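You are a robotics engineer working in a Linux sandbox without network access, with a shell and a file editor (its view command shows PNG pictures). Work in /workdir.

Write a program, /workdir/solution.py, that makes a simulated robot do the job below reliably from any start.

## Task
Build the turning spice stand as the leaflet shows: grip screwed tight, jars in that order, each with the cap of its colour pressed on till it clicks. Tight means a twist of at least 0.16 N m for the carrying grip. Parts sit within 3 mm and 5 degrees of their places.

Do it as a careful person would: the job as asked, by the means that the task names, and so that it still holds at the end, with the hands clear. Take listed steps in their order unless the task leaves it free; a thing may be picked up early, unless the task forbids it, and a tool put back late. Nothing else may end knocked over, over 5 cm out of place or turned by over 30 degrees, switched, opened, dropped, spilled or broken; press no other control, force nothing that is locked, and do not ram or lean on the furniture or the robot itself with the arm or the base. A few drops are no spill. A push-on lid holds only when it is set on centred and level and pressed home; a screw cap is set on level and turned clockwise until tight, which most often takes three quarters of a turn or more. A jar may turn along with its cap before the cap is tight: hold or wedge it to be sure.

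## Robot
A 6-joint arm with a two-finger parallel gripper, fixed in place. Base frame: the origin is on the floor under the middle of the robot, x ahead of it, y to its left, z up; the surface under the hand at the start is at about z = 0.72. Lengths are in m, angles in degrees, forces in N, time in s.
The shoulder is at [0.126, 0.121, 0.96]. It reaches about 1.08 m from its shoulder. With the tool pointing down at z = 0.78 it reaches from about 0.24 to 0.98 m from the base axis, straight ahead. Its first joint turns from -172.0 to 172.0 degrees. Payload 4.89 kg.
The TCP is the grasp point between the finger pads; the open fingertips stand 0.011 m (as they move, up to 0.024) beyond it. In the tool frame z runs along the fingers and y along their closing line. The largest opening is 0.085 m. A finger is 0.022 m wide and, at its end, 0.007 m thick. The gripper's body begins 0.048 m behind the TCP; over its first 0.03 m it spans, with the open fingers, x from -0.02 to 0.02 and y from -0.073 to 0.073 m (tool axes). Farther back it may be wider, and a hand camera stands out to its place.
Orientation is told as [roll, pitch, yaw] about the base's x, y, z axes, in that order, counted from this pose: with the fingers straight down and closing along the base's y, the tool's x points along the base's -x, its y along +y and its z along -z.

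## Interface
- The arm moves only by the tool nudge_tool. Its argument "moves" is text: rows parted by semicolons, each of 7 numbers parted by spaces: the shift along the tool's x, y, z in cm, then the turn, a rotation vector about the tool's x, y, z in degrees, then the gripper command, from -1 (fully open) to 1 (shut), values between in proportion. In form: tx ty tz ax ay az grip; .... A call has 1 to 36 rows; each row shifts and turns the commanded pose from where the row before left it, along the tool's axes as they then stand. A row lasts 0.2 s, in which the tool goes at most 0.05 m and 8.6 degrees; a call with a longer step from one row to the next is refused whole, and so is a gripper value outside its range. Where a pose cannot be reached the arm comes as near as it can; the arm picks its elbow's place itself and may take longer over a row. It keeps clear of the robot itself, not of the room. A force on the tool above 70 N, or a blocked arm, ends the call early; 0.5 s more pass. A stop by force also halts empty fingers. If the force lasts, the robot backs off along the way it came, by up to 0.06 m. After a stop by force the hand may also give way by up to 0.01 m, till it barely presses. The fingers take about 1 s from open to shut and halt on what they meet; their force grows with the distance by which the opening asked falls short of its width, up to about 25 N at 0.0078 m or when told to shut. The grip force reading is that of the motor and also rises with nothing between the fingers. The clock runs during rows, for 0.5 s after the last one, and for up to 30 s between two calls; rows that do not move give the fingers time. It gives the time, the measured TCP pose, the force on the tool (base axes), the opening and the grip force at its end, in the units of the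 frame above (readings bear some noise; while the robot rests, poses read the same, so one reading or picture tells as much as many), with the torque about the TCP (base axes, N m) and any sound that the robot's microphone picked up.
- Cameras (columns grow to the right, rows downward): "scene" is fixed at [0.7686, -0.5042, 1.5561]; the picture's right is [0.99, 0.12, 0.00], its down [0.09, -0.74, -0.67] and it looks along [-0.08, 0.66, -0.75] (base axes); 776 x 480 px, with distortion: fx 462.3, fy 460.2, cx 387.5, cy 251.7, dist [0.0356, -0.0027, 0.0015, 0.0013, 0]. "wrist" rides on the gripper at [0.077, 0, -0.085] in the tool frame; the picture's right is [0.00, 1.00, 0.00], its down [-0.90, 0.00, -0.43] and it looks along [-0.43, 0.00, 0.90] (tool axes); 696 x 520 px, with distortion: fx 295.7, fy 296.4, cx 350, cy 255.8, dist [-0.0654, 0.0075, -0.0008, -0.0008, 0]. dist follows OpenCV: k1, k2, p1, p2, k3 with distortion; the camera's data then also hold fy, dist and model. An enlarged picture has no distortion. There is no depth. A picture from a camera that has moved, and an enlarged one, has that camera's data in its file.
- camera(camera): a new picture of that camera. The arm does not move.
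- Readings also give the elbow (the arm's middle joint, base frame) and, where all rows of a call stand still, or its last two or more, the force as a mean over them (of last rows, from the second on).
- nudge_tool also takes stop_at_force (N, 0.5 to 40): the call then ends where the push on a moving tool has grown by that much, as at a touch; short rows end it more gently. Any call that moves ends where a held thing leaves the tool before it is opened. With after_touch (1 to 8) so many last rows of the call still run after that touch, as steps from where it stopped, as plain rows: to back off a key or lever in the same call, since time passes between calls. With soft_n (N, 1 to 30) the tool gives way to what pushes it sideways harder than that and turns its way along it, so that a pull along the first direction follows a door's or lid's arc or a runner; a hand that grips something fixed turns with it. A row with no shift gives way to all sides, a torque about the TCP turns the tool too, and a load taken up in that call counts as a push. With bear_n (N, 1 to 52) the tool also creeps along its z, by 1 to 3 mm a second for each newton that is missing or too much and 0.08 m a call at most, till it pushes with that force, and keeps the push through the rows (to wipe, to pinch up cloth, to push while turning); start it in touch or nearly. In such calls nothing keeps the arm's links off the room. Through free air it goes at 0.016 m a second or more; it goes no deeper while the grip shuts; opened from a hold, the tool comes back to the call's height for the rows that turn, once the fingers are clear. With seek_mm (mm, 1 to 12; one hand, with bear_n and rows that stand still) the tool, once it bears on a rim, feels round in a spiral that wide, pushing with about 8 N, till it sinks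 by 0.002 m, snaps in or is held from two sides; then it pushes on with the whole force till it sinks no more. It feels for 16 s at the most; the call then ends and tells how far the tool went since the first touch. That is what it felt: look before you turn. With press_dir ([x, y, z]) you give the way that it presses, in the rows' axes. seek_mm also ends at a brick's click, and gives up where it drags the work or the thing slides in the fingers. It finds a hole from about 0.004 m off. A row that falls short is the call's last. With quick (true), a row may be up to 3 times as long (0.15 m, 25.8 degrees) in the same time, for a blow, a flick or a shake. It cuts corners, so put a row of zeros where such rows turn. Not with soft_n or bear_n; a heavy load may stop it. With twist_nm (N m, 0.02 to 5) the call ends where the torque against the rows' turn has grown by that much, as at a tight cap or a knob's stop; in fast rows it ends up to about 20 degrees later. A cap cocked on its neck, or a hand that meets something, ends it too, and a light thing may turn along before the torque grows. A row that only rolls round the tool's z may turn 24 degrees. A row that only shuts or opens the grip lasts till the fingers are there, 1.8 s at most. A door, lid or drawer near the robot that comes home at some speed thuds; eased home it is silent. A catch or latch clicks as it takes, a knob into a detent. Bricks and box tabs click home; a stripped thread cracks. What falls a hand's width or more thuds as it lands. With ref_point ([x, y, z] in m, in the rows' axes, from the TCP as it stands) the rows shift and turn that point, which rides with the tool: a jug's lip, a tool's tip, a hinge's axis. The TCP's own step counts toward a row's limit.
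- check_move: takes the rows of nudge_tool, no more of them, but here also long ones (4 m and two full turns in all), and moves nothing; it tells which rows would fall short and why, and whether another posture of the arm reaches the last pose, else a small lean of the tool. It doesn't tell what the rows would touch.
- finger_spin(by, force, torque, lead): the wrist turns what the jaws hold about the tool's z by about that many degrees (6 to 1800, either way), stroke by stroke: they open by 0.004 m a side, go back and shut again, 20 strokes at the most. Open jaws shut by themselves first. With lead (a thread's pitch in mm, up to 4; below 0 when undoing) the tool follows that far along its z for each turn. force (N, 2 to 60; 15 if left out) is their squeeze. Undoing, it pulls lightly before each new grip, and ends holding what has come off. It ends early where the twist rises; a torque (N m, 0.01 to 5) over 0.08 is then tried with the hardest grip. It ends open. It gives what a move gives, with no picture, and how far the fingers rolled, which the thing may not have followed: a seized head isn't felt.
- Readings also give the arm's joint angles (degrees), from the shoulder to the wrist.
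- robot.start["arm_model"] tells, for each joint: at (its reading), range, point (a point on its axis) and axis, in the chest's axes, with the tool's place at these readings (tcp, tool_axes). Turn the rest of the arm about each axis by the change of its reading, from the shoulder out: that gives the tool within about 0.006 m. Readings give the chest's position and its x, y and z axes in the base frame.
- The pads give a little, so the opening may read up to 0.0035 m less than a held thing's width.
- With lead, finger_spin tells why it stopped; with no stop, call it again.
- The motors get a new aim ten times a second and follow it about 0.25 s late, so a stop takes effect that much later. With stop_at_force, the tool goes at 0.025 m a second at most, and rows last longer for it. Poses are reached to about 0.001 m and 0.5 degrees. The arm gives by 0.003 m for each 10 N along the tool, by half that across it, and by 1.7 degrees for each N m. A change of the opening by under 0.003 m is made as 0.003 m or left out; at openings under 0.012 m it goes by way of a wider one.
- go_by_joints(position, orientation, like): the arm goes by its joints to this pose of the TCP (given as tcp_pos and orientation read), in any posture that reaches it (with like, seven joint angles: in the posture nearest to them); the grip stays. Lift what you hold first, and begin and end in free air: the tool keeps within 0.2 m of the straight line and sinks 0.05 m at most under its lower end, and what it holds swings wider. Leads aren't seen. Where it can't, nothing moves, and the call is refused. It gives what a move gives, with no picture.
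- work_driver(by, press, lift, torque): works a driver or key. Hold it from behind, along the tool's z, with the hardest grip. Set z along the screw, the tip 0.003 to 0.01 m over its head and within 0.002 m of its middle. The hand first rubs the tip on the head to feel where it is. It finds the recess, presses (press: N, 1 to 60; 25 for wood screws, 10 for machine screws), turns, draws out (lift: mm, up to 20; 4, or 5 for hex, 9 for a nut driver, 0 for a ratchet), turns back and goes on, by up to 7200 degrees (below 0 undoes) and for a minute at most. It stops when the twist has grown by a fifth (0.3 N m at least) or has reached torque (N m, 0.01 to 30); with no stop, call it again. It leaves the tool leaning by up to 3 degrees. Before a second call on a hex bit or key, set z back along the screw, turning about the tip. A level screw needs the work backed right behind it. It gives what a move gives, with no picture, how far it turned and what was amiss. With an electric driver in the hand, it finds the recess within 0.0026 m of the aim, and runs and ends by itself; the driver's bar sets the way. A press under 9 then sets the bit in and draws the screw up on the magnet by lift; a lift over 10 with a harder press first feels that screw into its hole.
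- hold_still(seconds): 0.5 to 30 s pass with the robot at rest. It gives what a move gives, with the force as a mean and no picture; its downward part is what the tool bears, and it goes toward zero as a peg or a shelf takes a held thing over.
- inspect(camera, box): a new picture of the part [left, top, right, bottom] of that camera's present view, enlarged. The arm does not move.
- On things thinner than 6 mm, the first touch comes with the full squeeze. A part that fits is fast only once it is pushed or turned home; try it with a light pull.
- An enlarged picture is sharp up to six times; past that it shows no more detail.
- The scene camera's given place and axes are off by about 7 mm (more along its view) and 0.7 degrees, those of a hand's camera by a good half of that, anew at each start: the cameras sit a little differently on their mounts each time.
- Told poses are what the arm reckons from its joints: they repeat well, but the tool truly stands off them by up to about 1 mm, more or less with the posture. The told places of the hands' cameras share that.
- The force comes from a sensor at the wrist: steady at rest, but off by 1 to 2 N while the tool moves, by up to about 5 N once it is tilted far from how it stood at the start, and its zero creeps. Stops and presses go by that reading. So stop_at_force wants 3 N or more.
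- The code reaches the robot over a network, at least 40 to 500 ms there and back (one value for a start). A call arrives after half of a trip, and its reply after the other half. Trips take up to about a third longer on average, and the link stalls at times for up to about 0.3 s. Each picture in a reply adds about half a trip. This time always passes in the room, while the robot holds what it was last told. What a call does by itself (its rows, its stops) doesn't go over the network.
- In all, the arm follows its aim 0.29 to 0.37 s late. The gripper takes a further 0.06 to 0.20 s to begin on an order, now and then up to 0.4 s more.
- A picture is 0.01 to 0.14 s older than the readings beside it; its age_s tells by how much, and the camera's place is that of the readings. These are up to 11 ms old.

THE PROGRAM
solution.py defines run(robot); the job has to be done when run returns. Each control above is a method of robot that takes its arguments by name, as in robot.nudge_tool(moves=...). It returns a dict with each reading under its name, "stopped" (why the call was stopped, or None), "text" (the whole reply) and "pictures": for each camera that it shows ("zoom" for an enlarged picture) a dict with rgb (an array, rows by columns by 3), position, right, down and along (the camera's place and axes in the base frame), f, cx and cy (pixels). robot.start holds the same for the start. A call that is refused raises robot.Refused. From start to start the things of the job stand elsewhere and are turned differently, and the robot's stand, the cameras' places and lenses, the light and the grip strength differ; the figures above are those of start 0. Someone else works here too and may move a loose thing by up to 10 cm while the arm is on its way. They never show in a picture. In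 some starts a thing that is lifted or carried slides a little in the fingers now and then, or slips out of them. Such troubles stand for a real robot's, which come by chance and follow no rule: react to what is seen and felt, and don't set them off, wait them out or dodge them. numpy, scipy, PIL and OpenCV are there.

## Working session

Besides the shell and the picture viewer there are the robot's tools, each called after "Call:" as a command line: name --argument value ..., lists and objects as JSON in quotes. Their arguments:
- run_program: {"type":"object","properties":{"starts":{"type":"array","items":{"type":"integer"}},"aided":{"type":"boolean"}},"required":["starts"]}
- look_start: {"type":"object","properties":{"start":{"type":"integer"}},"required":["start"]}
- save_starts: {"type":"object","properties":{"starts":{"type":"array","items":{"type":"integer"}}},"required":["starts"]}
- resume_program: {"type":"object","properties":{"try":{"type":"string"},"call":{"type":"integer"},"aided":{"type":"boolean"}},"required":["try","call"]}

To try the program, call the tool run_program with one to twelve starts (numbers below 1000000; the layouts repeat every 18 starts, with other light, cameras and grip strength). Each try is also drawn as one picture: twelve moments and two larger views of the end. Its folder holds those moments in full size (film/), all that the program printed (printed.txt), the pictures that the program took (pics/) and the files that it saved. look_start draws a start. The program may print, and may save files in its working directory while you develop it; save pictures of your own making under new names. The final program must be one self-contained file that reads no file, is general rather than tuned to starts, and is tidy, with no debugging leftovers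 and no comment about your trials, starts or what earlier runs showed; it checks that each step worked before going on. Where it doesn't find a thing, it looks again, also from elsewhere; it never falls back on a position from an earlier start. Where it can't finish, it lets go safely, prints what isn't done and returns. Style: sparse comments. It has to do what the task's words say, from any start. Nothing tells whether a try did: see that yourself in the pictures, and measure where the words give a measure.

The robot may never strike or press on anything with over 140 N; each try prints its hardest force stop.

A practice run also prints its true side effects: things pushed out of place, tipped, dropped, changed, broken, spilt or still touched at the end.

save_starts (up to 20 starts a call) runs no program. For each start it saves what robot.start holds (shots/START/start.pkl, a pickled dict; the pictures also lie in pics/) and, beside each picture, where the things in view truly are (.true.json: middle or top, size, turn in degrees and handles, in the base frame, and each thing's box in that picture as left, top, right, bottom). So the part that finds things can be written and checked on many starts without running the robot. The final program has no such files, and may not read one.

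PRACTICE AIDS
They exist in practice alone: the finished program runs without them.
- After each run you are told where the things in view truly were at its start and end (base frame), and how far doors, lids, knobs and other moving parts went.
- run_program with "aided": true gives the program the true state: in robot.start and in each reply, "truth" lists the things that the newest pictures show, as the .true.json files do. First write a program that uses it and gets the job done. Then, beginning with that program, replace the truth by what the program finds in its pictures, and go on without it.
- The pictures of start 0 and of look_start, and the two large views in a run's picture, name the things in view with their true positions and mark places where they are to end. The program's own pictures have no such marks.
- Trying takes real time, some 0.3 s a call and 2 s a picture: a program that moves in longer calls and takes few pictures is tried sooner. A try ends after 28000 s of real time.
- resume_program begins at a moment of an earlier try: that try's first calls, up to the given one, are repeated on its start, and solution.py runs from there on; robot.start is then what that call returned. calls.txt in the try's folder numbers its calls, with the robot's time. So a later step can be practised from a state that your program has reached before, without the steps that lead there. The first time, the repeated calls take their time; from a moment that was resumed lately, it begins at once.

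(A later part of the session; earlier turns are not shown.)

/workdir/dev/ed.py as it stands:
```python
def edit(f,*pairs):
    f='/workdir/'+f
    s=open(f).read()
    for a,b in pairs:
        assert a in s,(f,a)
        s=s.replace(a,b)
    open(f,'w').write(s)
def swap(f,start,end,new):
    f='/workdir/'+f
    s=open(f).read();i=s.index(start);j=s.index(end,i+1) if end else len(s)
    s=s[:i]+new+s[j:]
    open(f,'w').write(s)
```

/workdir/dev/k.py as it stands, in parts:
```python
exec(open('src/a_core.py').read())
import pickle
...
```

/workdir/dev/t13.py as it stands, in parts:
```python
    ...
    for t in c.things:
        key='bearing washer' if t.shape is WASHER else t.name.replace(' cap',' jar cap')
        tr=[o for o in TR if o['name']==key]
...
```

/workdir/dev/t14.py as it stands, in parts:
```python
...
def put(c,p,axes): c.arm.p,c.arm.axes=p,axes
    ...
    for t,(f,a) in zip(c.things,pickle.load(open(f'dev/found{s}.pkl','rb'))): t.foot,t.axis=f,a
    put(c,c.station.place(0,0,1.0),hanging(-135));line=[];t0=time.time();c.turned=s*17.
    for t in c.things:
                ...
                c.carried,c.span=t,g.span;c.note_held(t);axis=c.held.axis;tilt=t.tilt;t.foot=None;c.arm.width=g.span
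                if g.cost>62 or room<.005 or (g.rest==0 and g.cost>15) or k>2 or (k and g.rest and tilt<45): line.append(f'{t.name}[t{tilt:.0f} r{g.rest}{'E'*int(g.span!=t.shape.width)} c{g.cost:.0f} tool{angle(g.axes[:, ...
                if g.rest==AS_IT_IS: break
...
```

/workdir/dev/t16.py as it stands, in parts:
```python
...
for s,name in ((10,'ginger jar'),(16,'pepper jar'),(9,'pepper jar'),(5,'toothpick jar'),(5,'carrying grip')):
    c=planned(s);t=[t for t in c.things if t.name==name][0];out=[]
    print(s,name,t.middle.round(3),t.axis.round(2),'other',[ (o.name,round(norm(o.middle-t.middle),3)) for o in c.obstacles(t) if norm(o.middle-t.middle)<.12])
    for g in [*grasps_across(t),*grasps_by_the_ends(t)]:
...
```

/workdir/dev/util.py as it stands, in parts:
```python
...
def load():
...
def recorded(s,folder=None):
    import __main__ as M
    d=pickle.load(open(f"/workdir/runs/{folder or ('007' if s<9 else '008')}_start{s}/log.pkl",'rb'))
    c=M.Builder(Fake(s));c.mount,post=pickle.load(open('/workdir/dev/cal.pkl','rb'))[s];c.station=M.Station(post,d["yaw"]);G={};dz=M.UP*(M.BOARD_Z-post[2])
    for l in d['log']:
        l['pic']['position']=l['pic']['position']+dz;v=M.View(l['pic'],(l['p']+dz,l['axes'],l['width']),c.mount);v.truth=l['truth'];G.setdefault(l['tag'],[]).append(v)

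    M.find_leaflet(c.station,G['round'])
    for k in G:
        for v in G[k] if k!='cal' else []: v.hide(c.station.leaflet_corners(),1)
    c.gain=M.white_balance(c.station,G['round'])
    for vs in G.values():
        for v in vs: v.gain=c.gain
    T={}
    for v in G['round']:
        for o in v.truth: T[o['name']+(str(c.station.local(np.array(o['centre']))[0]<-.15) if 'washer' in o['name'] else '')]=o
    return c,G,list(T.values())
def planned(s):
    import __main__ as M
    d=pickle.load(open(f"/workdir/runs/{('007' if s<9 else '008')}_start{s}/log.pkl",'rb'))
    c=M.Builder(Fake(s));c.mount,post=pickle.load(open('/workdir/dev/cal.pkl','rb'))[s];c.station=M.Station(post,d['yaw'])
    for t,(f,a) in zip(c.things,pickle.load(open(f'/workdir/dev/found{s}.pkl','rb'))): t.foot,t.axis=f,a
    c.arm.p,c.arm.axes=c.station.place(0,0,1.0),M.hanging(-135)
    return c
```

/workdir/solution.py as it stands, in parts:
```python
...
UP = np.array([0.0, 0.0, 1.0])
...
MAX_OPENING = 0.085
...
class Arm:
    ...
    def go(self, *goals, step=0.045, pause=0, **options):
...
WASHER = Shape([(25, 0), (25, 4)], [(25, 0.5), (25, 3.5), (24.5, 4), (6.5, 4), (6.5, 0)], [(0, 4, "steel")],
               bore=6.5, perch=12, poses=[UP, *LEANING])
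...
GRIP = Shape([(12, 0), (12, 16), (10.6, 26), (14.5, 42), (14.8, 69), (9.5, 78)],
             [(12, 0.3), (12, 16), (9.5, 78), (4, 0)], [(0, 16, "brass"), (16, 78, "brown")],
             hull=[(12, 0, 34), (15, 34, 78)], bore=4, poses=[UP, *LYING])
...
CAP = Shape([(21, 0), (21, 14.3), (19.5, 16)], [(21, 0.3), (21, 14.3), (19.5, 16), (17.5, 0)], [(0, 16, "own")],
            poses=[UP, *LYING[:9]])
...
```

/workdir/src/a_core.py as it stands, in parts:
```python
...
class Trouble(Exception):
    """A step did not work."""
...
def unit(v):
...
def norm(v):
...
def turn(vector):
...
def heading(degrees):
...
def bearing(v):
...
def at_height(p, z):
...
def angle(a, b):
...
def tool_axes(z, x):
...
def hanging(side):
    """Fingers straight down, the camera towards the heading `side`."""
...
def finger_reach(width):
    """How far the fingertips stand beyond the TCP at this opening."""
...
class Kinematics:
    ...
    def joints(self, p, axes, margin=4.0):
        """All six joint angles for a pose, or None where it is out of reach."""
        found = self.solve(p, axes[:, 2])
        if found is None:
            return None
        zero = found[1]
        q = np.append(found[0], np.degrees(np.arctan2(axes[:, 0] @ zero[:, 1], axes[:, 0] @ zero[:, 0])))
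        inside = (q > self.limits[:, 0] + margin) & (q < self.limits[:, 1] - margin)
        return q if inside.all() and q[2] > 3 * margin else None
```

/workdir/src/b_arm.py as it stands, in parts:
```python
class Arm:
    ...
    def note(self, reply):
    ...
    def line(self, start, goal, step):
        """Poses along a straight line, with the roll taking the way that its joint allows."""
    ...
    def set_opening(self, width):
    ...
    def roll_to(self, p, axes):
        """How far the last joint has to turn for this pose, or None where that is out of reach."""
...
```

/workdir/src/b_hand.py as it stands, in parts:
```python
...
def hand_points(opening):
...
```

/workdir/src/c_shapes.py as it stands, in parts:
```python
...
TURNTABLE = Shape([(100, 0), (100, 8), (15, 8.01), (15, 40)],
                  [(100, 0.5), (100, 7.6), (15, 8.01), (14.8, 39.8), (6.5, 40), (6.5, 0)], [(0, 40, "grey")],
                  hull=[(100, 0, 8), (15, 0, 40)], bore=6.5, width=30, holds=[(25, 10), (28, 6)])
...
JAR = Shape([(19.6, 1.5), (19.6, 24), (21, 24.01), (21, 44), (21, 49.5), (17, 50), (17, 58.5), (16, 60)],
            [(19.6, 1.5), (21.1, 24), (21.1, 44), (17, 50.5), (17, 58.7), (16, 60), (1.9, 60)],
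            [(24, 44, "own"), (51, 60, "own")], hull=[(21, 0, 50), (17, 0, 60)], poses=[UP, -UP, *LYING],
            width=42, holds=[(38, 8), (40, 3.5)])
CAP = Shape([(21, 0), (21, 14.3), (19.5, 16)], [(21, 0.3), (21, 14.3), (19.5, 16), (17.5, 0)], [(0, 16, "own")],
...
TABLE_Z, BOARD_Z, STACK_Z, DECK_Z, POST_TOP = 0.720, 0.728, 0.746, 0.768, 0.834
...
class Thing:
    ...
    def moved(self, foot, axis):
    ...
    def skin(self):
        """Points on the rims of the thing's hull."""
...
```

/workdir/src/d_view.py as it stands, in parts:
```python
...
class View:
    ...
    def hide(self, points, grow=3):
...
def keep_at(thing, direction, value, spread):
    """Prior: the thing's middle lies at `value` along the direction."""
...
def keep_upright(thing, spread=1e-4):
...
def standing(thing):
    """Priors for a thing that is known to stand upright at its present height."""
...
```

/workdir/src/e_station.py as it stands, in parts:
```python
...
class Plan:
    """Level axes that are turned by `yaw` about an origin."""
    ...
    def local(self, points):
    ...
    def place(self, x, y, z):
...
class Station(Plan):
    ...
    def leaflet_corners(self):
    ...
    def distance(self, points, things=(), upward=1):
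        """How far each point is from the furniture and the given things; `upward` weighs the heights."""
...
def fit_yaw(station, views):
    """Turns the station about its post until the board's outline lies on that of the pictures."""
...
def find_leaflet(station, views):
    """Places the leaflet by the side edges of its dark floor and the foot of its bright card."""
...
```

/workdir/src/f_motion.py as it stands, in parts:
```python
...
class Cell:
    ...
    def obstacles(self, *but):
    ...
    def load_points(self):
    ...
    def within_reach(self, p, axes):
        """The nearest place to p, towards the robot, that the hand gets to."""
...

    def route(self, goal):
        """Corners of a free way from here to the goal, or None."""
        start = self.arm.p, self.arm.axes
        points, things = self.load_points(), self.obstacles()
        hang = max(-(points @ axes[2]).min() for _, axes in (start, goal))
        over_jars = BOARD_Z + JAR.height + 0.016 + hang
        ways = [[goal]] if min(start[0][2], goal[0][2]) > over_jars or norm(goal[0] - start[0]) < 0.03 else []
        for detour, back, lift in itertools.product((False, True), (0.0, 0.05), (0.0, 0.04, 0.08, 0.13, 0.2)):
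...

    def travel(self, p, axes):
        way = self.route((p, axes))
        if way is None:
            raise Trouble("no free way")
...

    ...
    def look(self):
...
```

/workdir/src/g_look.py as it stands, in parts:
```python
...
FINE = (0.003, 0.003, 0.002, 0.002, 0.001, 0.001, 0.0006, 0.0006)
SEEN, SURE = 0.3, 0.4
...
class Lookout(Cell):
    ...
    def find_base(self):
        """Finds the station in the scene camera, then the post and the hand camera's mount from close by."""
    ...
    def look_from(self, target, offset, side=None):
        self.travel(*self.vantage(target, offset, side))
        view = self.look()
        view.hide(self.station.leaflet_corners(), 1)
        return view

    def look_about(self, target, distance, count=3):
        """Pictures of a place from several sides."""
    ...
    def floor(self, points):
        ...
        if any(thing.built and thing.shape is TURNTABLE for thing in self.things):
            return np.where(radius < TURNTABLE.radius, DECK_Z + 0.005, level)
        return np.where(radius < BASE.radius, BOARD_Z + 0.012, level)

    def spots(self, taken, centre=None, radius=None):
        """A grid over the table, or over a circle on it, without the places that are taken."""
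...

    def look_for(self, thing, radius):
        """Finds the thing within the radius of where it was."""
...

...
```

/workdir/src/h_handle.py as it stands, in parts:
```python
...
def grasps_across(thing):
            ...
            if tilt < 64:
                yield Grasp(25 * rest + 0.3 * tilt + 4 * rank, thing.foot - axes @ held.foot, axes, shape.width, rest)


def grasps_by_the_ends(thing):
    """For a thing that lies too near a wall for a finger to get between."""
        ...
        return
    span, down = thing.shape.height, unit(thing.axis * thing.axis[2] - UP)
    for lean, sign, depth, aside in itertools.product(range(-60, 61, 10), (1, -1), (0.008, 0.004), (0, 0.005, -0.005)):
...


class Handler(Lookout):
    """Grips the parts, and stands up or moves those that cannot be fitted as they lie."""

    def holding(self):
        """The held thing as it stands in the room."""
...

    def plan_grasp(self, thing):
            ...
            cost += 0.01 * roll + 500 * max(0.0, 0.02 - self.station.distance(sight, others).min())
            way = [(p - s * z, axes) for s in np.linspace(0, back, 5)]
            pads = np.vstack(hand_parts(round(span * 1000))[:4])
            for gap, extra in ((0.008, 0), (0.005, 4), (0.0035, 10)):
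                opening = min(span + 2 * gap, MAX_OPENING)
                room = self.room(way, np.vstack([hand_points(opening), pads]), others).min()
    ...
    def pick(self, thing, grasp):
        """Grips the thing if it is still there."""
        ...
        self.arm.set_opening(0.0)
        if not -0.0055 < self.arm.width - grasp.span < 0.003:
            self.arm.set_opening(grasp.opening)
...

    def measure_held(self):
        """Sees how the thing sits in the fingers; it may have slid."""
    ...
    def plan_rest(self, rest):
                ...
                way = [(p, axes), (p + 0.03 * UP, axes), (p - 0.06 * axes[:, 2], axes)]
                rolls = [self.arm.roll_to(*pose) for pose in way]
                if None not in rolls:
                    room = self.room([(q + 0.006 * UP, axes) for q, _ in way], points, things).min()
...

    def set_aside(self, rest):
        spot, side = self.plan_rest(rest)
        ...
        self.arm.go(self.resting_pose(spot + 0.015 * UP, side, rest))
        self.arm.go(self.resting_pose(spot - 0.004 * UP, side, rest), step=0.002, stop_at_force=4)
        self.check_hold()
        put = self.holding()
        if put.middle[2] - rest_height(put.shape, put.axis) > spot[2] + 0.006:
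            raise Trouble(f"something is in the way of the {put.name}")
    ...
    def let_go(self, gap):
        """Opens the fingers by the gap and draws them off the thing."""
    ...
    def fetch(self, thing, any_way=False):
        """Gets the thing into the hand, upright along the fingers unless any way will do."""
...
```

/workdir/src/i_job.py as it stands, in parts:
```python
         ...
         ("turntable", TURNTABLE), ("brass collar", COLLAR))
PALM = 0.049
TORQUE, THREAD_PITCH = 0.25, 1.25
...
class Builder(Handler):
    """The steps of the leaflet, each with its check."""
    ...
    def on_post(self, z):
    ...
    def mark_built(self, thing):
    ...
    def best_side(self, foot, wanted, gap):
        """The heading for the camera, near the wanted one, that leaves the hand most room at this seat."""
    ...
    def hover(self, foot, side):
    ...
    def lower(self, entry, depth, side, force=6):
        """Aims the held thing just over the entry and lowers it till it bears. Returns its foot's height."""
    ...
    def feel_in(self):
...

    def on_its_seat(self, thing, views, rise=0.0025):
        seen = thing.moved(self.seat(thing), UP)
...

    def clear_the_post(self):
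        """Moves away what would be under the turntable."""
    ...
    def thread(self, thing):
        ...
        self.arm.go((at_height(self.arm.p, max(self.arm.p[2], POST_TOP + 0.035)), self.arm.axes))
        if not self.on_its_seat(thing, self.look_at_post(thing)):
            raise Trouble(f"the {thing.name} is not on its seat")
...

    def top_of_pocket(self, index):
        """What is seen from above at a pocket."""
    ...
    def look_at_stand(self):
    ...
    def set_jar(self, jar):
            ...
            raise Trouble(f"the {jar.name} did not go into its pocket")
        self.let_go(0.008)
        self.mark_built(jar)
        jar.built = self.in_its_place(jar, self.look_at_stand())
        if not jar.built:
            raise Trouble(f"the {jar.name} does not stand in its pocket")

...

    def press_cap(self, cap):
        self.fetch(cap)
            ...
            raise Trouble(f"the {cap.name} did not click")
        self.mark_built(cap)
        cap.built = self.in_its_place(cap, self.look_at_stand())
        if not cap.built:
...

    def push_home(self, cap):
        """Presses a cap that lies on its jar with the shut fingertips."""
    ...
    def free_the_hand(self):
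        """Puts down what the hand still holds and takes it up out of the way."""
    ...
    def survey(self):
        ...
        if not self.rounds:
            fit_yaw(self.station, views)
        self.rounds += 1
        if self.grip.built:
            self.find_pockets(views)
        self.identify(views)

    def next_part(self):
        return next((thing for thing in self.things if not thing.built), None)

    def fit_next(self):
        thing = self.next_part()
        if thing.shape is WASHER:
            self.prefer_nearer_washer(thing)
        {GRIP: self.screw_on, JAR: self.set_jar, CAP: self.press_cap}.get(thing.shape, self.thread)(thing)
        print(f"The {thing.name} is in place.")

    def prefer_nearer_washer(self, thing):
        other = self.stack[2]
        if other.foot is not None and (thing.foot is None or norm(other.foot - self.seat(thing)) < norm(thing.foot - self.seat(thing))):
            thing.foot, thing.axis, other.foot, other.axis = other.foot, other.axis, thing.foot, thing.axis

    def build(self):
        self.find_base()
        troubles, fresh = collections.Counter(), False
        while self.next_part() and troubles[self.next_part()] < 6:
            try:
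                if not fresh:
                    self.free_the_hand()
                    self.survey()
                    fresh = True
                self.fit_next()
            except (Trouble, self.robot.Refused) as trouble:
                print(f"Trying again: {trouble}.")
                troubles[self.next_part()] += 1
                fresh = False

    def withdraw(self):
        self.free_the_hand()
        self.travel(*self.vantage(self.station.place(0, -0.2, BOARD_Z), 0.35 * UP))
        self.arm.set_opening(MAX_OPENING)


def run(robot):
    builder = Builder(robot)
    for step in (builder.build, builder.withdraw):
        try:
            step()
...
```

View /workdir/dev/a.png

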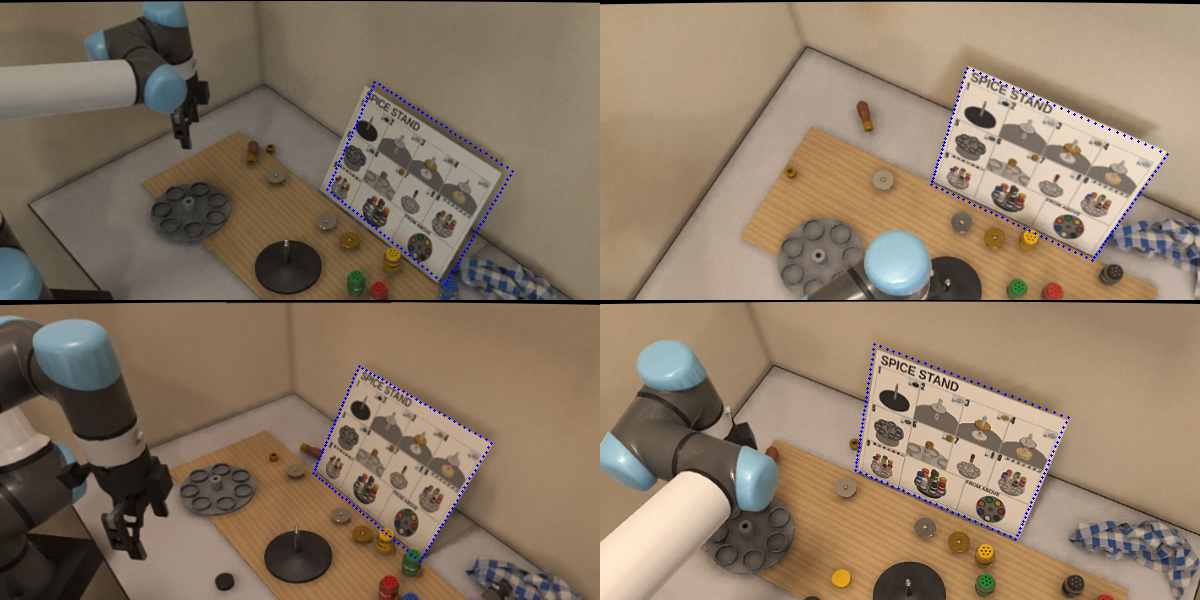

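```bash
cd /workdir; grep -rh -i "heard\|stopped\|fingers rolled\|turned" runs/00[3-5]*/printed.txt | cut -c1-220 | sort | uniq -c | sort -rn | head -20; grep -n -B3 -A14 "twist at the wrist" runs/00[3-5]*/printed.txt | cut -c1-200 | head -70; sed -n 1,200p dev/e2.py | grep -n -A12 finger_spin | head -40
```

```text
      1 95 down [0.5736 0.2353 0.7664] time: 62.3 | tcp_pos: [0.5736, 0.2354, 0.7848] | ft_force: [-0.2, -0.7, 1.6] | wrist_torque: [0.1, -0.02, 0.01] | gripper_width: 0.05 | finger_force: 28.5 | stopped in row 16: the force on 
      1 726 press 10 [ 0.0007 -0.0017  0.0501] time: 391.5 | tcp_pos: [0.5548, 0.1636, 0.8418] | ft_force: [-1.0, -2.7, 18.8] | mean force: [-1.17, -2.76, 16.44] | wrist_torque: [0.03, 0.09, 0.06] | gripper_width: 0.0416 | finge
      1 684 down [ 0.0005 -0.      0.0004] time: 369.1 | tcp_pos: [0.5537, 0.1647, 0.8147] | ft_force: [0.6, -0.9, 0.6] | wrist_torque: [0.1, 0.08, 0.02] | gripper_width: 0.0416 | finger_force: 28.0 | stopped in row 6: the force
      1 643 press 15 [-0.0002 -0.0005  0.0512] time: 345.0 | tcp_pos: [0.5066, 0.2068, 0.845] | ft_force: [0.1, -0.8, 2.1] | wrist_torque: [0.06, 0.09, 0.0] | gripper_width: 0.0419 | finger_force: 28.2 | stopped in row 8: the fo
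      1 635 press 10 [ 0.     -0.0002  0.0515] time: 342.7 | tcp_pos: [0.5069, 0.2072, 0.8453] | ft_force: [0.2, -0.9, 2.5] | wrist_torque: [0.11, 0.04, 0.01] | gripper_width: 0.0419 | finger_force: 28.6 | stopped in row 6: the 
      1 631 press 10 [-0.0006 -0.0003  0.0518] time: 340.8 | tcp_pos: [0.5063, 0.207, 0.8456] | ft_force: [0.0, 0.2, 2.5] | wrist_torque: [-0.02, -0.06, 0.0] | gripper_width: 0.0419 | finger_force: 27.9 | heard: snap | stopped i
      1 625 press 5 [-0.0001  0.      0.0528] time: 338.8 | tcp_pos: [0.5068, 0.2074, 0.8466] | ft_force: [0.1, -0.8, 2.9] | wrist_torque: [0.08, 0.07, 0.01] | gripper_width: 0.0419 | finger_force: 28.6 | stopped in row 14: the 
      1 59 down [0.5737 0.2345 0.7661] time: 39.1 | tcp_pos: [0.5739, 0.2348, 0.7848] | ft_force: [-1.0, -0.4, 1.0] | wrist_torque: [0.03, -0.03, 0.0] | gripper_width: 0.05 | finger_force: 28.7 | stopped in row 17: the force on 
      1 584 down [-0.      0.0001  0.0014] time: 316.1 | tcp_pos: [0.5072, 0.2076, 0.815] | ft_force: [0.0, -0.9, 1.0] | wrist_torque: [0.15, -0.03, 0.01] | gripper_width: 0.0416 | finger_force: 28.0 | stopped in row 6: the forc
      1 542 spin [0.5732 0.2359 0.8298] time: 292.2 | tcp_pos: [0.573, 0.2346, 0.892] | ft_force: [0.3, -0.9, -0.1] | mean force: [0.29, -1.04, -0.23] | wrist_torque: [0.14, 0.04, 0.0] | gripper_width: 0.0445 | finger_force: 0.1
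      1 434 spin [0.5742 0.2354 0.8304] time: 243.6 | tcp_pos: [0.5734, 0.2343, 0.8926] | ft_force: [0.5, -1.1, -0.7] | mean force: [0.33, -0.9, -0.59] | wrist_torque: [0.17, 0.08, 0.0] | gripper_width: 0.0445 | finger_force: 0.
      1 290 down [0.5733 0.2346 0.8325] time: 177.3 | tcp_pos: [0.5745, 0.2356, 0.8947] | ft_force: [-0.3, -1.3, 0.3] | wrist_torque: [0.04, 0.06, -0.01] | gripper_width: 0.0295 | finger_force: 29.0 | stopped in row 4: the force
      1 26 down [0.5736 0.2346 0.8372] time: 16.3 | tcp_pos: [0.5731, 0.2339, 0.8569] | ft_force: [1.1, -0.5, 0.2] | wrist_torque: [0.06, 0.16, 0.0] | gripper_width: 0.0 | finger_force: 22.7 | stopped in row 3: the force on the 
      1 256 stand [0.3975 0.4123 0.7295] time: 155.1 | tcp_pos: [0.3864, 0.3951, 0.7945] | ft_force: [0.8, -1.3, 2.6] | wrist_torque: [-0.1, 0.12, 0.12] | gripper_width: 0.0301 | finger_force: 28.5 | stopped in row 8: the force 
      1 220 down [0.5735 0.235  0.8015] time: 131.9 | tcp_pos: [0.5738, 0.2354, 0.8271] | ft_force: [0.6, -0.9, 0.8] | wrist_torque: [0.11, 0.04, 0.02] | gripper_width: 0.0259 | finger_force: 28.9 | stopped in row 10: the force 
      1 179 down [0.5741 0.2342 0.7652] time: 108.3 | tcp_pos: [0.574, 0.2342, 0.804] | ft_force: [0.3, 0.7, -2.4] | wrist_torque: [0.23, 0.0, 0.0] | gripper_width: 0.0275 | finger_force: 28.8 | stopped in row 17: the force on t
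      1 170 -30 35.8 stopped in row 9: the arm was blocked (hand on something outside); the commanded pose is now the measured one [18.9 -3.1  4.4] 15.66 [66.2, 45.4, 0.0, 73.6, 124.5, 111.5, 61.7]
      1 126 down [0.5731 0.2351 0.8127] time: 83.8 | tcp_pos: [0.5709, 0.233, 0.8568] | ft_force: [0.5, -1.0, 0.7] | wrist_torque: [0.13, 0.02, 0.0] | gripper_width: 0.0 | finger_force: 17.1 | stopped in row 8: the force on the 
runs/005_start14/printed.txt-67-290 down [0.5733 0.2346 0.8325] time: 177.3 | tcp_pos: [0.5745, 0.2356, 0.8947] | ft_force: [-0.3, -1.3, 0.3] | wrist_torque: [0.04, 0.06, -0.01] | gripper_width: 0.029
runs/005_start14/printed.txt-68-434 spin [0.5742 0.2354 0.8304] time: 243.6 | tcp_pos: [0.5734, 0.2343, 0.8926] | ft_force: [0.5, -1.1, -0.7] | mean force: [0.33, -0.9, -0.59] | wrist_torque: [0.17, 0
runs/005_start14/printed.txt-69-437 [([0.573, 0.234, 0.858], 0, -136.0)]
runs/005_start14/printed.txt:70:542 spin [0.5732 0.2359 0.8298] time: 292.2 | tcp_pos: [0.573, 0.2346, 0.892] | ft_force: [0.3, -0.9, -0.1] | mean force: [0.29, -1.04, -0.23] | wrist_torque: [0.14, 0.
runs/005_start14/printed.txt-71-544 [([0.573, 0.234, 0.856], 0, 49.0)]
runs/005_start14/printed.txt-72-547 [([0.573, 0.234, 0.78], 0, -68.0)]
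runs/005_start14/printed.txt-73-554 pockets (np.float64(4.307827338820155), np.float64(48.0)) [([0.573, 0.234, 0.78], 0, -68.0)]
runs/005_start14/printed.txt-74-562   settle [([-0.2, -0.1, 0.4], 0.2), ([0.2, 0.4, -0.6], 0.32)]
runs/005_start14/printed.txt-75-566 grasp chilli jar [0.8439652] 0.0416
runs/005_start14/printed.txt-76-569 lifted 0.0416 [ 0.  -0.2 -0.7]
runs/005_start14/printed.txt-77-578   inhand [0.87] [ 0.71 -0.24 46.85] [ 1.36  0.33 45.63] [-0.007 -0.002 -1.   ]
runs/005_start14/printed.txt-78-579   settle [([-0.0, -0.1, -0.3], 0.01)]
runs/005_start14/printed.txt-79-584 down [-0.      0.0001  0.0014] time: 316.1 | tcp_pos: [0.5072, 0.2076, 0.815] | ft_force: [0.0, -0.9, 1.0] | wrist_torque: [0.15, -0.03, 0.01] | gripper_width: 0.04
runs/005_start14/printed.txt-80-590 [0.83268457] [8.20433452e-05 8.11338481e-05 8.11615168e-04] [([0.505, 0.206, 0.798], 0, 142.0)] [([0.574, 0.234, 0.78], 0, -67.0)]
runs/005_start14/printed.txt-81-599   settle [([-0.1, 0.1, -0.5], 0.24), ([-0.1, 0.3, 0.7], 0.24)]
runs/005_start14/printed.txt-82-603 grasp red jar cap [0.93679981] 0.0419
runs/005_start14/printed.txt-83-605 lifted 0.0419 [-0.1 -1.1 -0.5]
runs/005_start14/printed.txt-84-615   inhand [0.94] [ 0.14 -0.31 26.03] [ 0.76  0.18 24.94] [-0.01   0.002 -1.   ]
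94:        r=arm.note(robot.finger_spin(by=1800,force=20,torque=.25,lead=1.25));P('spin',(arm.p+arm.axes@loc.foot).round(4),brief(r))
95-        look(at_height(post,.85),.06,'spun');P(truth(g.name))
96-    arm.opening=.06;arm.go((at_height(arm.p,.97),arm.axes));look(at_height(post,.77),.12,'table');P(truth('turntable'))
97-    yaw=truth('turntable')[0][2];v=look(at_height(post,.77),.12,'table')
98-    def pockets(v,z):
99-        best=max((sum(fit([Thing('p',POCKET,foot=at_height(post,z)+PITCH*heading(a+k*360/7))],[v],[.0005])[0] for k in range(7)),a) for a in np.arange(0,51.5,1));return best
100-    for k,(jar,cap) in enumerate((('chilli jar','red jar cap'),('salt jar','white jar cap'))):
101-        arm.go((at_height(post,.97),hanging(225)));v=look(at_height(post,.77),.12,'table');b=pockets(v,truth('turntable')[0][0][2]-.012);P('pockets',b,truth('turntable'))
102-        a=b[1]+(3+k)*360/7;ax=hanging(a);zd=truth('turntable')[0][0][2]-.012
103-        loc=pick(get(jar,JAR),.025,.042);goal=at_height(post,zd)+PITCH*heading(a)
104-        travel(goal+.03*UP-ax@loc.foot,ax,1.0);loc=inhand(loc);loc.foot[1]=0
105-        settle(goal+.013*UP-ax@loc.foot,ax,1)
106-        r=arm.go((goal-.004*UP-ax@loc.foot,ax),step=.003,stop_at_force=5);P('down',(arm.p+arm.axes@loc.foot-goal).round(4),brief(r))
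```

```bash
cd /workdir; grep -h "spin \[" runs/005*/printed.txt | cut -c150-900; grep -h "heard" runs/005*/printed.txt | cut -c150-600; grep -n "def brief" -A3 dev/e2.py; tail -30 runs/005_start14/calls.txt | cut -c1-200 | head -5
```

```text
st_torque: [0.17, 0.08, 0.0] | gripper_width: 0.0445 | finger_force: 0.0 | fingers rolled: 1090.0 | strokes: 7
t_torque: [0.14, 0.04, 0.0] | gripper_width: 0.0445 | finger_force: 0.1 | fingers rolled: 486.0 | strokes: 5 | stopped: the twist at the wrist rose to the torque asked for
 | gripper_width: 0.0419 | finger_force: 27.9 | heard: snap | stopped in row 7: the force on the tool changed by as much as was asked; the commanded pose now lies on the row's line, as far along as the tool got
.44] | wrist_torque: [0.03, 0.09, 0.06] | gripper_width: 0.0416 | finger_force: 26.9 | heard: snap
14:    def brief(r): return ' | '.join(l for l in r['text'].split('\n') if not l.startswith(('chest','elbow','joint','orient')))
15-    def look(X,r,tag=''):
16-        if not LOG:
17-            pic=robot.camera(camera='wrist')['pictures']['wrist'];LOG.append(dict(tag='first',pic=pic,p=arm.p,axes=arm.axes,width=arm.width))
162 356.4 s nudge_tool
163 357.6 s nudge_tool
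164 359.8 s nudge_tool
165 361.3 s nudge_tool
166 365.6 s nudge_tool
```

```bash
cd /workdir; cat > /tmp/fix.py <<'EOF'
import sys;sys.path.insert(0,'/workdir/dev')
from ed import *
swap('src/f_motion.py','    def route(','    def travel','''    def ways_out(self, pose, level):
        """Corners that lead from a pose back along the fingers, up over the level and away from the leaflet."""
        p, axes = pose
        ways = {}
        for back, lift, ahead in itertools.product((0, 0.05), (0, 0.04, 0.08, 0.14, 0.22), (0, 0.12, 0.24)):
            places = [p, p - back * axes[:, 2]]
            places.append(self.within_reach(at_height(places[-1], max(places[-1][2], level + lift)), axes))
            places.append(self.within_reach(places[-1] - ahead * self.station.axes[1], axes))
            places = places[:1] + [b for a, b in zip(places, places[1:]) if norm(b - a) > 0.001]
            ways[np.round(places, 4).tobytes()] = [(q, axes) for q in places]
        return list(ways.values())

    def route(self, goal):
        """Corners of a short, free way from here to the goal, or None."""
        start = self.arm.p, self.arm.axes
        points, things = self.load_points(), self.obstacles()
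        ends = list(zip((start[0], goal[0]), self.room([start, goal], points, things)))
        if ends[1][1] <= 0:
            return None
        level = BOARD_Z + JAR.height + 0.016 + max(-(points @ axes[2]).min() for _, axes in (start, goal))
        front = at_height(self.station.place(0, -0.17, 0), level + 0.12)
        ways = [[start, goal]] if norm(goal[0] - start[0]) < 0.03 else []
        ways += [out + middle + back[::-1] for out in self.ways_out(start, level) for back in self.ways_out(goal, level)
                 for middle in ([], [(front, hanging(bearing(front) + 90))])]
        ways.sort(key=lambda way: sum(norm(b[0] - a[0]) + 0.03 for a, b in zip(way, way[1:])))
        known = {}

        def clearance(a, b):
            """The least room on a leg; near the two ends it need only be as much as they have."""
            key = np.round([*a[0], *b[0], *a[1][0], *b[1][0]], 4).tobytes()
            if key not in known:
                try:
                    poses = self.arm.line(a, b, 0.015)
                    room, places = self.room(poses, points, things), np.array([p for p, _ in poses])
                    needed = np.min([0.1 * np.linalg.norm(places - p, axis=1) + own - 0.0015 for p, own in ends], axis=0)
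                    known[key] = np.where(room > needed, 1.0, room).min()
                except Trouble:
                    known[key] = -1.0
            return known[key]

        for margin in (0.012, 0.004):
            for way in ways:
                legs = sorted(zip(way, way[1:]), key=lambda leg: leg[0][1] is not leg[1][1])
                if all(clearance(*leg) > margin for leg in legs):
                    return way[1:]
        return None

''')
edit('src/c_shapes.py',('holds=[(38, 8), (40, 3.5)]','holds=[(38, 8), (40, 3.5), (24, 6), (12, 6)]'))
swap('src/h_handle.py','Grasp = ','SLANTS','''# `span` is the width between the shut fingers, `wide` the width that the open ones have to pass.
Grasp = collections.namedtuple("Grasp", "cost p axes span wide rest opening back", defaults=(None, None))
AS_IT_IS, STANDING, LAID = 0, 25, 70  # how a gripped thing can be put down, valued by the work that follows
''')
edit('src/h_handle.py',('''                yield Grasp(25 * rest + 0.3 * tilt + 4 * rank, thing.foot - axes @ held.foot, axes, shape.width, rest)
''','''                p = thing.foot - axes @ held.foot
                yield Grasp(rest + 0.3 * tilt + 4 * rank, p, axes, shape.width, shape.width, rest)
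'''))
swap('src/h_handle.py','    span, down = ','class Handler','''    span, down, skin = thing.shape.height, unit(thing.axis * thing.axis[2] - UP), thing.skin() - thing.middle
    for lean, pitch, sign in itertools.product(range(-50, 51, 5), (0, 8, -8, 16, -16), (1, -1)):
        z = turn(thing.axis * np.radians(lean)) @ down
        axes = tool_axes(z, sign * np.cross(thing.axis, z)) @ turn([np.radians(pitch), 0, 0])
        wide = np.ptp(skin @ axes[:, 1])
        for depth, aside in itertools.product((0.008, 0.004, 0.0), (0, 0.005, -0.005)):
            if wide < MAX_OPENING - 0.006:
                p = thing.middle + axes @ [aside, 0, depth - finger_reach(span)]
                cost = LAID + 30 + 0.2 * abs(lean) + abs(pitch) + 1000 * (abs(aside) - depth)
                yield Grasp(cost, p, axes, span, wide, LAID)


''')
edit('src/h_handle.py',('opening = min(span + 2 * gap, MAX_OPENING)','opening = min(grasp.wide + 2 * gap, MAX_OPENING)'),
('if not -0.0055 < self.arm.width - grasp.span < 0.003:','if not grasp.span - 0.0055 < self.arm.width < grasp.wide + 0.003:'),
('''                rolls = [self.arm.roll_to(*pose) for pose in way]
''','''                if rest == LAID:
                    regrip = tool_axes(-0.85 * axes @ self.held.axis - UP, UP)
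                    way += [(spots[i] + 0.04 * UP - back * regrip[:, 2], regrip) for back in (0.0, 0.06)]
                rolls = [self.arm.roll_to(*pose) for pose in way]
'''),
('spot - 0.004 * UP, side, rest), step','spot - 0.01 * UP, side, rest), step'),('> spot[2] + 0.006:','> spot[2] + 0.01:'))
edit('src/g_look.py',('''        view = self.look()
        view.hide(self.station.leaflet_corners(), 1)
        return view
''','''        view = self.look()
        if not self.station.doubt:
            view.hide(self.station.leaflet_corners(), 1)
        return view
'''),
('''            return np.where(radius < TURNTABLE.radius, DECK_Z + 0.005, level)
''','''            level = np.where(radius < TURNTABLE.radius, DECK_Z + 0.005, level)
            for jar in [thing for thing in self.things if thing.built and thing.shape is JAR]:
                level[np.linalg.norm((points - jar.foot)[..., :2], axis=-1) < JAR.radius] = DECK_Z + JAR.height
            return level
'''))
edit('src/i_job.py',('''            fit_yaw(self.station, views)
''','''            fit_yaw(self.station, views)
            find_leaflet(self.station, views)
            for view in views:
                view.hide(self.station.leaflet_corners(), 1)
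'''))
edit('dev/util.py',("    c.arm.p,c.arm.axes=c.station.place(0,0,1.0)","    F=pickle.load(open('/workdir/dev/furn.pkl','rb'))[s];c.station.leaflet=M.Plan(F[1],F[2]);c.station.doubt=0\n    c.arm.p,c.arm.axes=c.station.place(0,0,1.0)"))
swap('dev/t14.py',"    d=pickle.load","    put(c,c.station","    c=planned(s)\n")
edit('dev/t14.py',('g.cost>62','g.cost>85'))
EOF
python3 /tmp/fix.py; time bash dev/par.sh dev/t14.py
```

```text
0 48s 
1 42s 
2 47s NEAR yellow cap brass collar[t0 r0 c18 tool0 sl0 gap8 room11]
3 48s 
4 48s ginger jar[t90 r70 c96 tool18 sl100 gap5 room7]
5 51s carrying grip[t93 r70E c104 tool20 sl90 gap4 room8] toothpick jar[t92 r70E c101 tool5 sl90 gap8 room7]
6 44s 
7 39s 
8 42s 
9 50s pepper jar[t86 r70 c103 tool45 sl130 gap5 room7]
10 53s ginger jar[t92 r70 c112 tool34 sl118 gap8 room4]
11 42s 
12 42s 
13 44s 
14 41s NEAR yellow cap yellow cap[t0 r0 c26 tool0 sl0 gap8 room4]
15 49s NEAR black cap
16 49s !!pepper jar: no way to grip the pepper jar
17 39s !!brass collar: no route pre
real	6m49.397s
user	13m34.295s
sys	0m0.399s
```

```bash
cd /workdir; cat > dev/t16.py <<'EOF'
from util import *;load()
import time
for s,name in ((16,'pepper jar'),):
    c=planned(s);t=[t for t in c.things if t.name==name][0];out=[]
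    for o in c.jars[:5]+c.stack+[c.grip]: c.mark_built(o)
    print(s,name,t.middle.round(3),t.axis.round(2),c.station.leaflet.local(t.middle),'other',[ (o.name,round(norm(o.middle-t.middle),3)) for o in c.obstacles(t) if norm(o.middle-t.middle)<.12])
    for g in [*grasps_across(t),*grasps_by_the_ends(t)]:
        if c.arm.model.joints(g.p,g.axes,margin=2.) is None: continue
        z=g.axes[:,2];way=[(g.p-k*z,g.axes) for k in (0,.03,.06)];H=hand_points(min(.085,g.wide+.007))
        d=c.station.distance(g.p+H@g.axes.T,c.obstacles(t),3);w=g.p+g.axes@H[d.argmin()]
        out.append((round(c.room(way,H,c.obstacles(t)).min()*1000,1),round(g.cost),round(g.wide,3),round(angle(z,-UP)),c.arm.model.joints(g.p,g.axes,margin=2.).round(),(H[d.argmin()]*1000).round(),(c.station.leaflet.local(w)*1000).round(),round(w[2],3),round(d.min(),4)))
    out.sort(key=lambda o:-o[0]);print(len(out));[print('  ',*o) for o in out[:8]];[print('  ',*o) for o in [o for o in out if o[2]>.05][:8]]
for s,name in ((17,'brass collar'),):
    c=planned(s);t=[t for t in c.things if t.name==name][0];g=c.plan_grasp(t);p=g.p-g.back*g.axes[:,2];c.arm.opening=g.opening
    t0=time.time();print(s,c.station.leaflet.local(p),p[2],bearing(g.axes[:,0])-c.station.yaw,c.room([(p,g.axes)],hand_points(g.opening),c.obstacles()),c.route((p,g.axes)) is not None,time.time()-t0)
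    print([ (round(z,2),(c.room([(c.within_reach(at_height(p,z),g.axes),g.axes)],hand_points(g.opening),c.obstacles())*1000).round()) for z in np.arange(.82,1.1,.04)])
    for w in c.ways_out((p,g.axes),.85)[:15]:
        P=[q for a,b in zip(w,w[1:]) for q in c.arm.line(a,b,.015)];print([(c.station.local(q[0])*1000).round().tolist()+[round(q[0][2],2)] for q in w[1:]],c.room(P,hand_points(g.opening),c.obstacles()).min().round(3))
EOF
python3 dev/t16.py | sed 's/np.float64//g'
```

```text
16 pepper jar [0.978 0.28  0.743] [ 0.62  0.79 -0.02] [0.19961313 0.26495183] other []
1327
   3.9 122 0.068 15 [   5.   84.   10.  100.   76. -135.] [-20. -54. -30.] [185. 304.] 0.805 0.0039
   3.9 122 0.068 15 [  5.  84.  10. 100.  76.  45.] [ 20.  54. -30.] [185. 304.] 0.805 0.0039
   3.5 118 0.068 15 [   5.   84.    9.  100.   76. -135.] [-20. -54. -30.] [185. 305.] 0.801 0.0035
   3.5 118 0.068 15 [  5.  84.   9. 100.  76.  45.] [ 20.  54. -30.] [185. 305.] 0.801 0.0035
   2.1 114 0.068 15 [   5.   85.    8.  100.   76. -135.] [-4. 45. 14.] [205. 223.] 0.728 0.0021
   2.1 114 0.068 15 [  5.  85.   8. 100.  76.  45.] [  4. -45.  14.] [205. 223.] 0.728 0.0021
   -1.0 117 0.068 15 [   5.   82.   14.  102.   76. -135.] [-20. -54. -30.] [180. 303.] 0.806 -0.001
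   -1.0 117 0.068 15 [  5.  82.  14. 102.  76.  45.] [ 20.  54. -30.] [180. 303.] 0.806 -0.001
   3.9 122 0.068 15 [   5.   84.   10.  100.   76. -135.] [-20. -54. -30.] [185. 304.] 0.805 0.0039
   3.9 122 0.068 15 [  5.  84.  10. 100.  76.  45.] [ 20.  54. -30.] [185. 304.] 0.805 0.0039
   3.5 118 0.068 15 [   5.   84.    9.  100.   76. -135.] [-20. -54. -30.] [185. 305.] 0.801 0.0035
   3.5 118 0.068 15 [  5.  84.   9. 100.  76.  45.] [ 20.  54. -30.] [185. 305.] 0.801 0.0035
   2.1 114 0.068 15 [   5.   85.    8.  100.   76. -135.] [-4. 45. 14.] [205. 223.] 0.728 0.0021
   2.1 114 0.068 15 [  5.  85.   8. 100.  76.  45.] [  4. -45.  14.] [205. 223.] 0.728 0.0021
   -1.0 117 0.068 15 [   5.   82.   14.  102.   76. -135.] [-20. -54. -30.] [180. 303.] 0.806 -0.001
   -1.0 117 0.068 15 [  5.  82.  14. 102.  76.  45.] [ 20.  54. -30.] [180. 303.] 0.806 -0.001
17 [-0.28404547  0.29411827] 0.8070342506795218 -22.626717847027997 [0.00350378] False 0.4658358097076416
[((0.82), array([4.])), ((0.86), array([4.])), ((0.9), array([10.])), ((0.94), array([25.])), ((0.98), array([44.])), ((1.02), array([64.])), ((1.06), array([72.])), ((1.1), array([92.]))]
[[-301.0, 297.0, (0.85)]] 0.004
[[-301.0, 297.0, (0.85)], [-301.0, 177.0, (0.85)]] 0.004
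[[-301.0, 297.0, (0.85)], [-301.0, 57.0, (0.85)]] 0.004
[[-301.0, 297.0, (0.89)]] 0.004
[[-301.0, 297.0, (0.89)], [-301.0, 177.0, (0.89)]] 0.004
[[-301.0, 297.0, (0.89)], [-301.0, 57.0, (0.89)]] 0.004
[[-301.0, 297.0, (0.93)]] 0.004
[[-301.0, 297.0, (0.93)], [-301.0, 177.0, (0.93)]] 0.004
[[-301.0, 297.0, (0.93)], [-301.0, 57.0, (0.93)]] 0.004
[[-301.0, 297.0, (0.99)]] 0.004
[[-301.0, 297.0, (0.99)], [-301.0, 177.0, (0.99)]] 0.004
[[-301.0, 297.0, (0.99)], [-301.0, 57.0, (0.99)]] 0.004
[[-301.0, 297.0, (1.07)]] 0.004
[[-301.0, 297.0, (1.07)], [-301.0, 177.0, (1.07)]] 0.004
[[-301.0, 297.0, (1.07)], [-301.0, 57.0, (1.07)]] 0.004
```

```bash
cd /workdir; cat > /tmp/fix.py <<'EOF'
import sys;sys.path.insert(0,'/workdir/dev')
from ed import *
edit('src/f_motion.py',('for margin in (0.012, 0.004):','for margin in (0.012, 0.005, 0.001):'))
edit('src/a_core.py',('q[2] > 3 * margin','q[2] > 2 * margin'))
edit('src/h_handle.py',('''            way = [(p - s * z, axes) for s in np.linspace(0, back, 5)]
''','''            cost += max(0.0, 18 - self.arm.model.joints(p, axes)[2])
            way = [(p - s * z, axes) for s in np.linspace(0, back, 5)]
'''))
swap('src/i_job.py','    def on_its_seat','    def clear_the_post','''    def seen_on_post(self, thing, rises=(0.0,)):
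        """How far over its seat the thing sits on the post, or None if it is not seen there."""
        seat = self.seat(thing)
        offset = (0.19 + thing.shape.radius) * unit(UP + 0.75 * heading(self.station.yaw - 90))
        views = [self.look_from(seat + UP * thing.shape.height / 2, offset)]

        def round_post(t):
            return [keep_at(t, way, seat @ way, 0.0002) for way in self.station.axes] + keep_upright(t, 0.02)

        poses = [thing.moved(seat + rise * UP, UP) for rise in rises]
        merit, seen = max(((score(pose, views, round_post), pose) for pose in poses), key=lambda entry: entry[0])
        return seen.foot[2] - seat[2] if merit > SURE and seen.tilt < 5 else None

    def is_home(self, thing):
        """Looks whether the thing sits in its place."""
        if thing.shape in (JAR, CAP):
            thing.built = True
            views = self.look_at_stand()
            thing.built = False
            return self.shown_in_place(thing, views)
        rise = self.seen_on_post(thing)
        return rise is not None and abs(rise) < 0.0025

    def shown_in_place(self, thing, views):
        seen = thing.moved(self.seat(thing), UP)
        return score(seen, views, standing(seen)) > SURE and norm(seen.foot - self.seat(thing)) < 0.003

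''')
swap('src/i_job.py','        if not self.on_its_seat(thing, self.look','    def top_of_pocket','''        if not self.is_home(thing):
            raise Trouble(f"the {thing.name} is not on its seat")

    def screw_on(self, grip):
        self.fetch(grip)
        top = self.on_post(POST_TOP)
        side = self.best_side(top, self.station.yaw - 90, 0.012)
        self.hover(top + 0.016 * UP, side)
        if self.lower(top, POST_TOP - 0.02, side, force=5) > POST_TOP - 0.006:
            self.feel_in()
        self.tighten(grip)

    def spin(self, way):
        """Turns the grip until the twist rises or it comes off. Returns why that ended."""
        for _ in range(5):
            reply = self.robot.finger_spin(by=1800 * way, force=20, torque=TORQUE, lead=THREAD_PITCH * way)
            if self.arm.note(reply)["stopped"]:
                break
        return reply["stopped"] or ""

    def tighten(self, grip):
        tight = "twist" in self.spin(1)
        self.let_go(0.016)
        grip.foot, grip.axis = self.seat(grip), UP
        if not (tight and self.is_home(grip)):
            raise Trouble("the grip is not tight")

    def take_up_again(self, grip):
        """Goes on with a grip that stands on the post. Returns whether it does."""
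        rise = self.seen_on_post(grip, np.arange(0, 0.02, 0.004))
        if rise is None:
            return False
        grip.foot, grip.axis = self.seat(grip) + rise * UP, UP
        if not self.pick(grip, self.plan_grasp(grip)):
            return False
        if rise > 0.0025:
            self.spin(-1)
            self.arm.set_opening(0.0)
            self.arm.go((self.arm.p + 0.03 * UP, self.arm.axes), step=0.003, stop_at_force=8)
            side = bearing(self.arm.axes[:, 0])
            self.hover(self.on_post(POST_TOP + 0.016), side)
            self.lower(self.on_post(POST_TOP), POST_TOP - 0.02, side, force=5)
            self.feel_in()
        self.tighten(grip)
        return True

''')
swap('src/i_job.py','''        self.let_go(0.008)
        self.mark_built(jar)''','    def press_cap','''        self.let_go(0.008)
        if not self.is_home(jar):
            raise Trouble(f"the {jar.name} does not stand in its pocket")

''')
swap('src/i_job.py','''        self.mark_built(cap)
        cap.built''','    def push_home','''        if not self.is_home(cap):
            raise Trouble(f"the {cap.name} is not on its jar")

''')
swap('src/i_job.py','    def next_part','    def withdraw','''    def next_part(self):
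        return next((thing for thing in self.things if not thing.built), None)

    def prefer_nearer_washer(self, thing):
        spare = self.stack[2]
        far = [np.inf if washer.foot is None else norm(washer.foot - self.seat(thing)) for washer in (thing, spare)]
        if far[1] < far[0]:
            thing.foot, thing.axis, spare.foot, spare.axis = spare.foot, spare.axis, thing.foot, thing.axis

    def finish_in_place(self, thing):
        """After a mishap the thing may sit in its place all the same. Returns whether it is now done."""
        if thing.shape is GRIP:
            return self.take_up_again(thing)
        if not self.is_home(thing):
            return False
        return thing.shape is not CAP or self.push_home(thing)

    def fit(self, thing):
        if thing.shape is WASHER:
            self.prefer_nearer_washer(thing)
        {GRIP: self.screw_on, JAR: self.set_jar, CAP: self.press_cap}.get(thing.shape, self.thread)(thing)

    def install(self, thing):
        for attempt in range(ATTEMPTS):
            try:
                if attempt:
                    self.free_the_hand()
                    if self.finish_in_place(thing):
                        return
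                    self.survey()
                return self.fit(thing)
            except (Trouble, self.robot.Refused) as trouble:
                print(f"Trying again: {trouble}.")
        raise Trouble(f"the {thing.name} could not be fitted")

    def build(self):
        self.find_base()
        self.survey()
        for thing in self.things:
            self.install(thing)
            self.mark_built(thing)
            print(f"The {thing.name} is in place.")
        views = self.look_at_stand()
        for cap in self.caps:
            cap.built = self.shown_in_place(cap, views)

''')
edit('src/i_job.py',('PALM = 0.049','PALM, ATTEMPTS = 0.049, 6'),('''    def next_part(self):
        return next((thing for thing in self.things if not thing.built), None)

''',''))
EOF
python3 /tmp/fix.py; cat > dev/trace.py <<'EOF'


import time as _time, pickle as _pickle
_S={'n':0,'t':0,'truth':[],'b':None,'log':[]}
def _P(*a): print(f"[{_S['n']} {_S['t']:.0f}]",*a,flush=True)
def _mm(v): return (np.asarray(v)*1000).round(1).tolist()
def _true(t):
    key='bearing washer' if t.shape is WASHER else t.name.replace(' cap',' jar cap')
    tr=[o for o in _S['truth'] if o['name']==key]
    if not tr or t.foot is None: return ''
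    o=min(tr,key=lambda o:norm(t.middle-o['centre']))
    return f"err{_mm(t.middle-o['centre'])} tilt {t.tilt:.0f}/{o['tilt']}"
class _Robot:
    def __init__(s,r): s.r=r;s.start=r.start;s.Refused=r.Refused
    def __getattr__(s,name):
        def call(**k):
            r=getattr(s.r,name)(**k);_S['n']+=1;_S['t']=r.get('time',_S['t'])
            if r.get('truth') and name in('camera','inspect'): _S['truth']=r['truth']
            extra=[l for l in r['text'].split('\n') if l.startswith(('heard','stopped','fingers','strokes')) or 'seek' in l or 'felt' in l or 'short' in l]
            if name in('camera','inspect'):
                b=_S['b'];_S['log'].append(dict(n=_S['n'],kind=name,p=b.arm.p,axes=b.arm.axes,width=b.arm.width,offset=b.arm.offset,truth=r.get('truth'),pic={k:v for k,v in list(r['pictures'].values())[0].items() if k!='rgb'},
                  held=b.held and (b.held.name,b.held.foot,b.held.axis)))
            elif extra or 'bear_n' in k: _P('   ',name,{a:b for a,b in k.items() if a!='moves'},r.get('ft_force'),'z',r['tcp_pos'][2],' | '.join(l[:(60 if 'changed by' in l else 200)] for l in extra))
            return r
        return call
def _wrap(cls,name,show):
    f=getattr(cls,name)
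    def g(self,*a,**k):
        r=f(self,*a,**k);_P(name,show(self,r,*a,**k));return r
    setattr(cls,name,g)
_score=score
def score(thing,views,pull,reaches=FINE):
    _S['score']=r=_score(thing,views,pull,reaches);_S['last']=thing;_S.setdefault('scores',[]).append(round(r,2));return r
def _sc(n=1): return f"score {_S.get('scores',[])[-n:]}"
_wrap(Builder,'find_base',lambda s,r:(_mm(s.station.base.foot),_mm(s.arm.offset),_mm(s.mount)))
_wrap(Builder,'survey',lambda s,r:(round(s.station.yaw,1),_mm(s.station.local(s.station.leaflet.origin)),[f'{t.name} {_mm(s.station.local(t.middle))} t{t.tilt:.0f}' if t.foot is not None else t.name+' MISSING' for t in s.things if not t.built]))
_wrap(Builder,'look_for',lambda s,r,t,rad:(t.name,rad,r,_mm(s.station.local(t.middle)),round(t.tilt),_true(t)))
_wrap(Builder,'plan_grasp',lambda s,g,t:f'{t.name} cost {g.cost:.0f} rest {g.rest} tool {angle(g.axes[:,2],-UP):.0f} span {g.span} open {g.opening:.3f}')
_wrap(Builder,'pick',lambda s,r,t,g:(t.name,r,_sc(),_true(_S['last']),s.arm.width))
_wrap(Builder,'measure_held',lambda s,r:(_sc(2),_mm(s.held.foot),s.held.axis.round(3).tolist(),_true(s.holding())))
_wrap(Builder,'aim_at',lambda s,r,t,h:(_sc(),_mm(r)))
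_wrap(Builder,'lower',lambda s,r,*a,**k:(_mm(r),_mm(s.holding().foot-a[0])))
_wrap(Builder,'feel_in',lambda s,r:_mm(r))
_wrap(Builder,'seen_on_post',lambda s,r,t,*a:(t.name,r and _mm(r),_sc(),_true(_S['last'])))
_wrap(Builder,'shown_in_place',lambda s,r,t,v:(t.name,r,_sc(),_mm(_S['last'].foot-s.seat(t)),round(s.turned,1),_true(_S['last'])))
_wrap(Builder,'set_aside',lambda s,r,rest:rest)
_init=Builder.__init__
def _new(self,robot): _init(self,robot);_S['b']=self
Builder.__init__=_new
_run=run
def run(robot):
    try: _run(_Robot(robot))
    finally:
        b=_S['b'];_pickle.dump(dict(log=_S['log'],mount=b.mount,gain=b.gain,post=b.station.base.foot,yaw=b.station.yaw,leaflet=(b.station.leaflet.origin,b.station.leaflet.yaw),turned=b.turned),open('log.pkl','wb'))
EOF
bash dev/build.sh dev/trace.py; python3 dev/t14.py 16 17; cp -r src bak/src2
```

```text
16 54s pepper jar[t91 r70E c147 tool15 sl90 gap12 room3]
17 39s brass collar[t0 r0 c29 tool0 sl0 gap8 room3]
```

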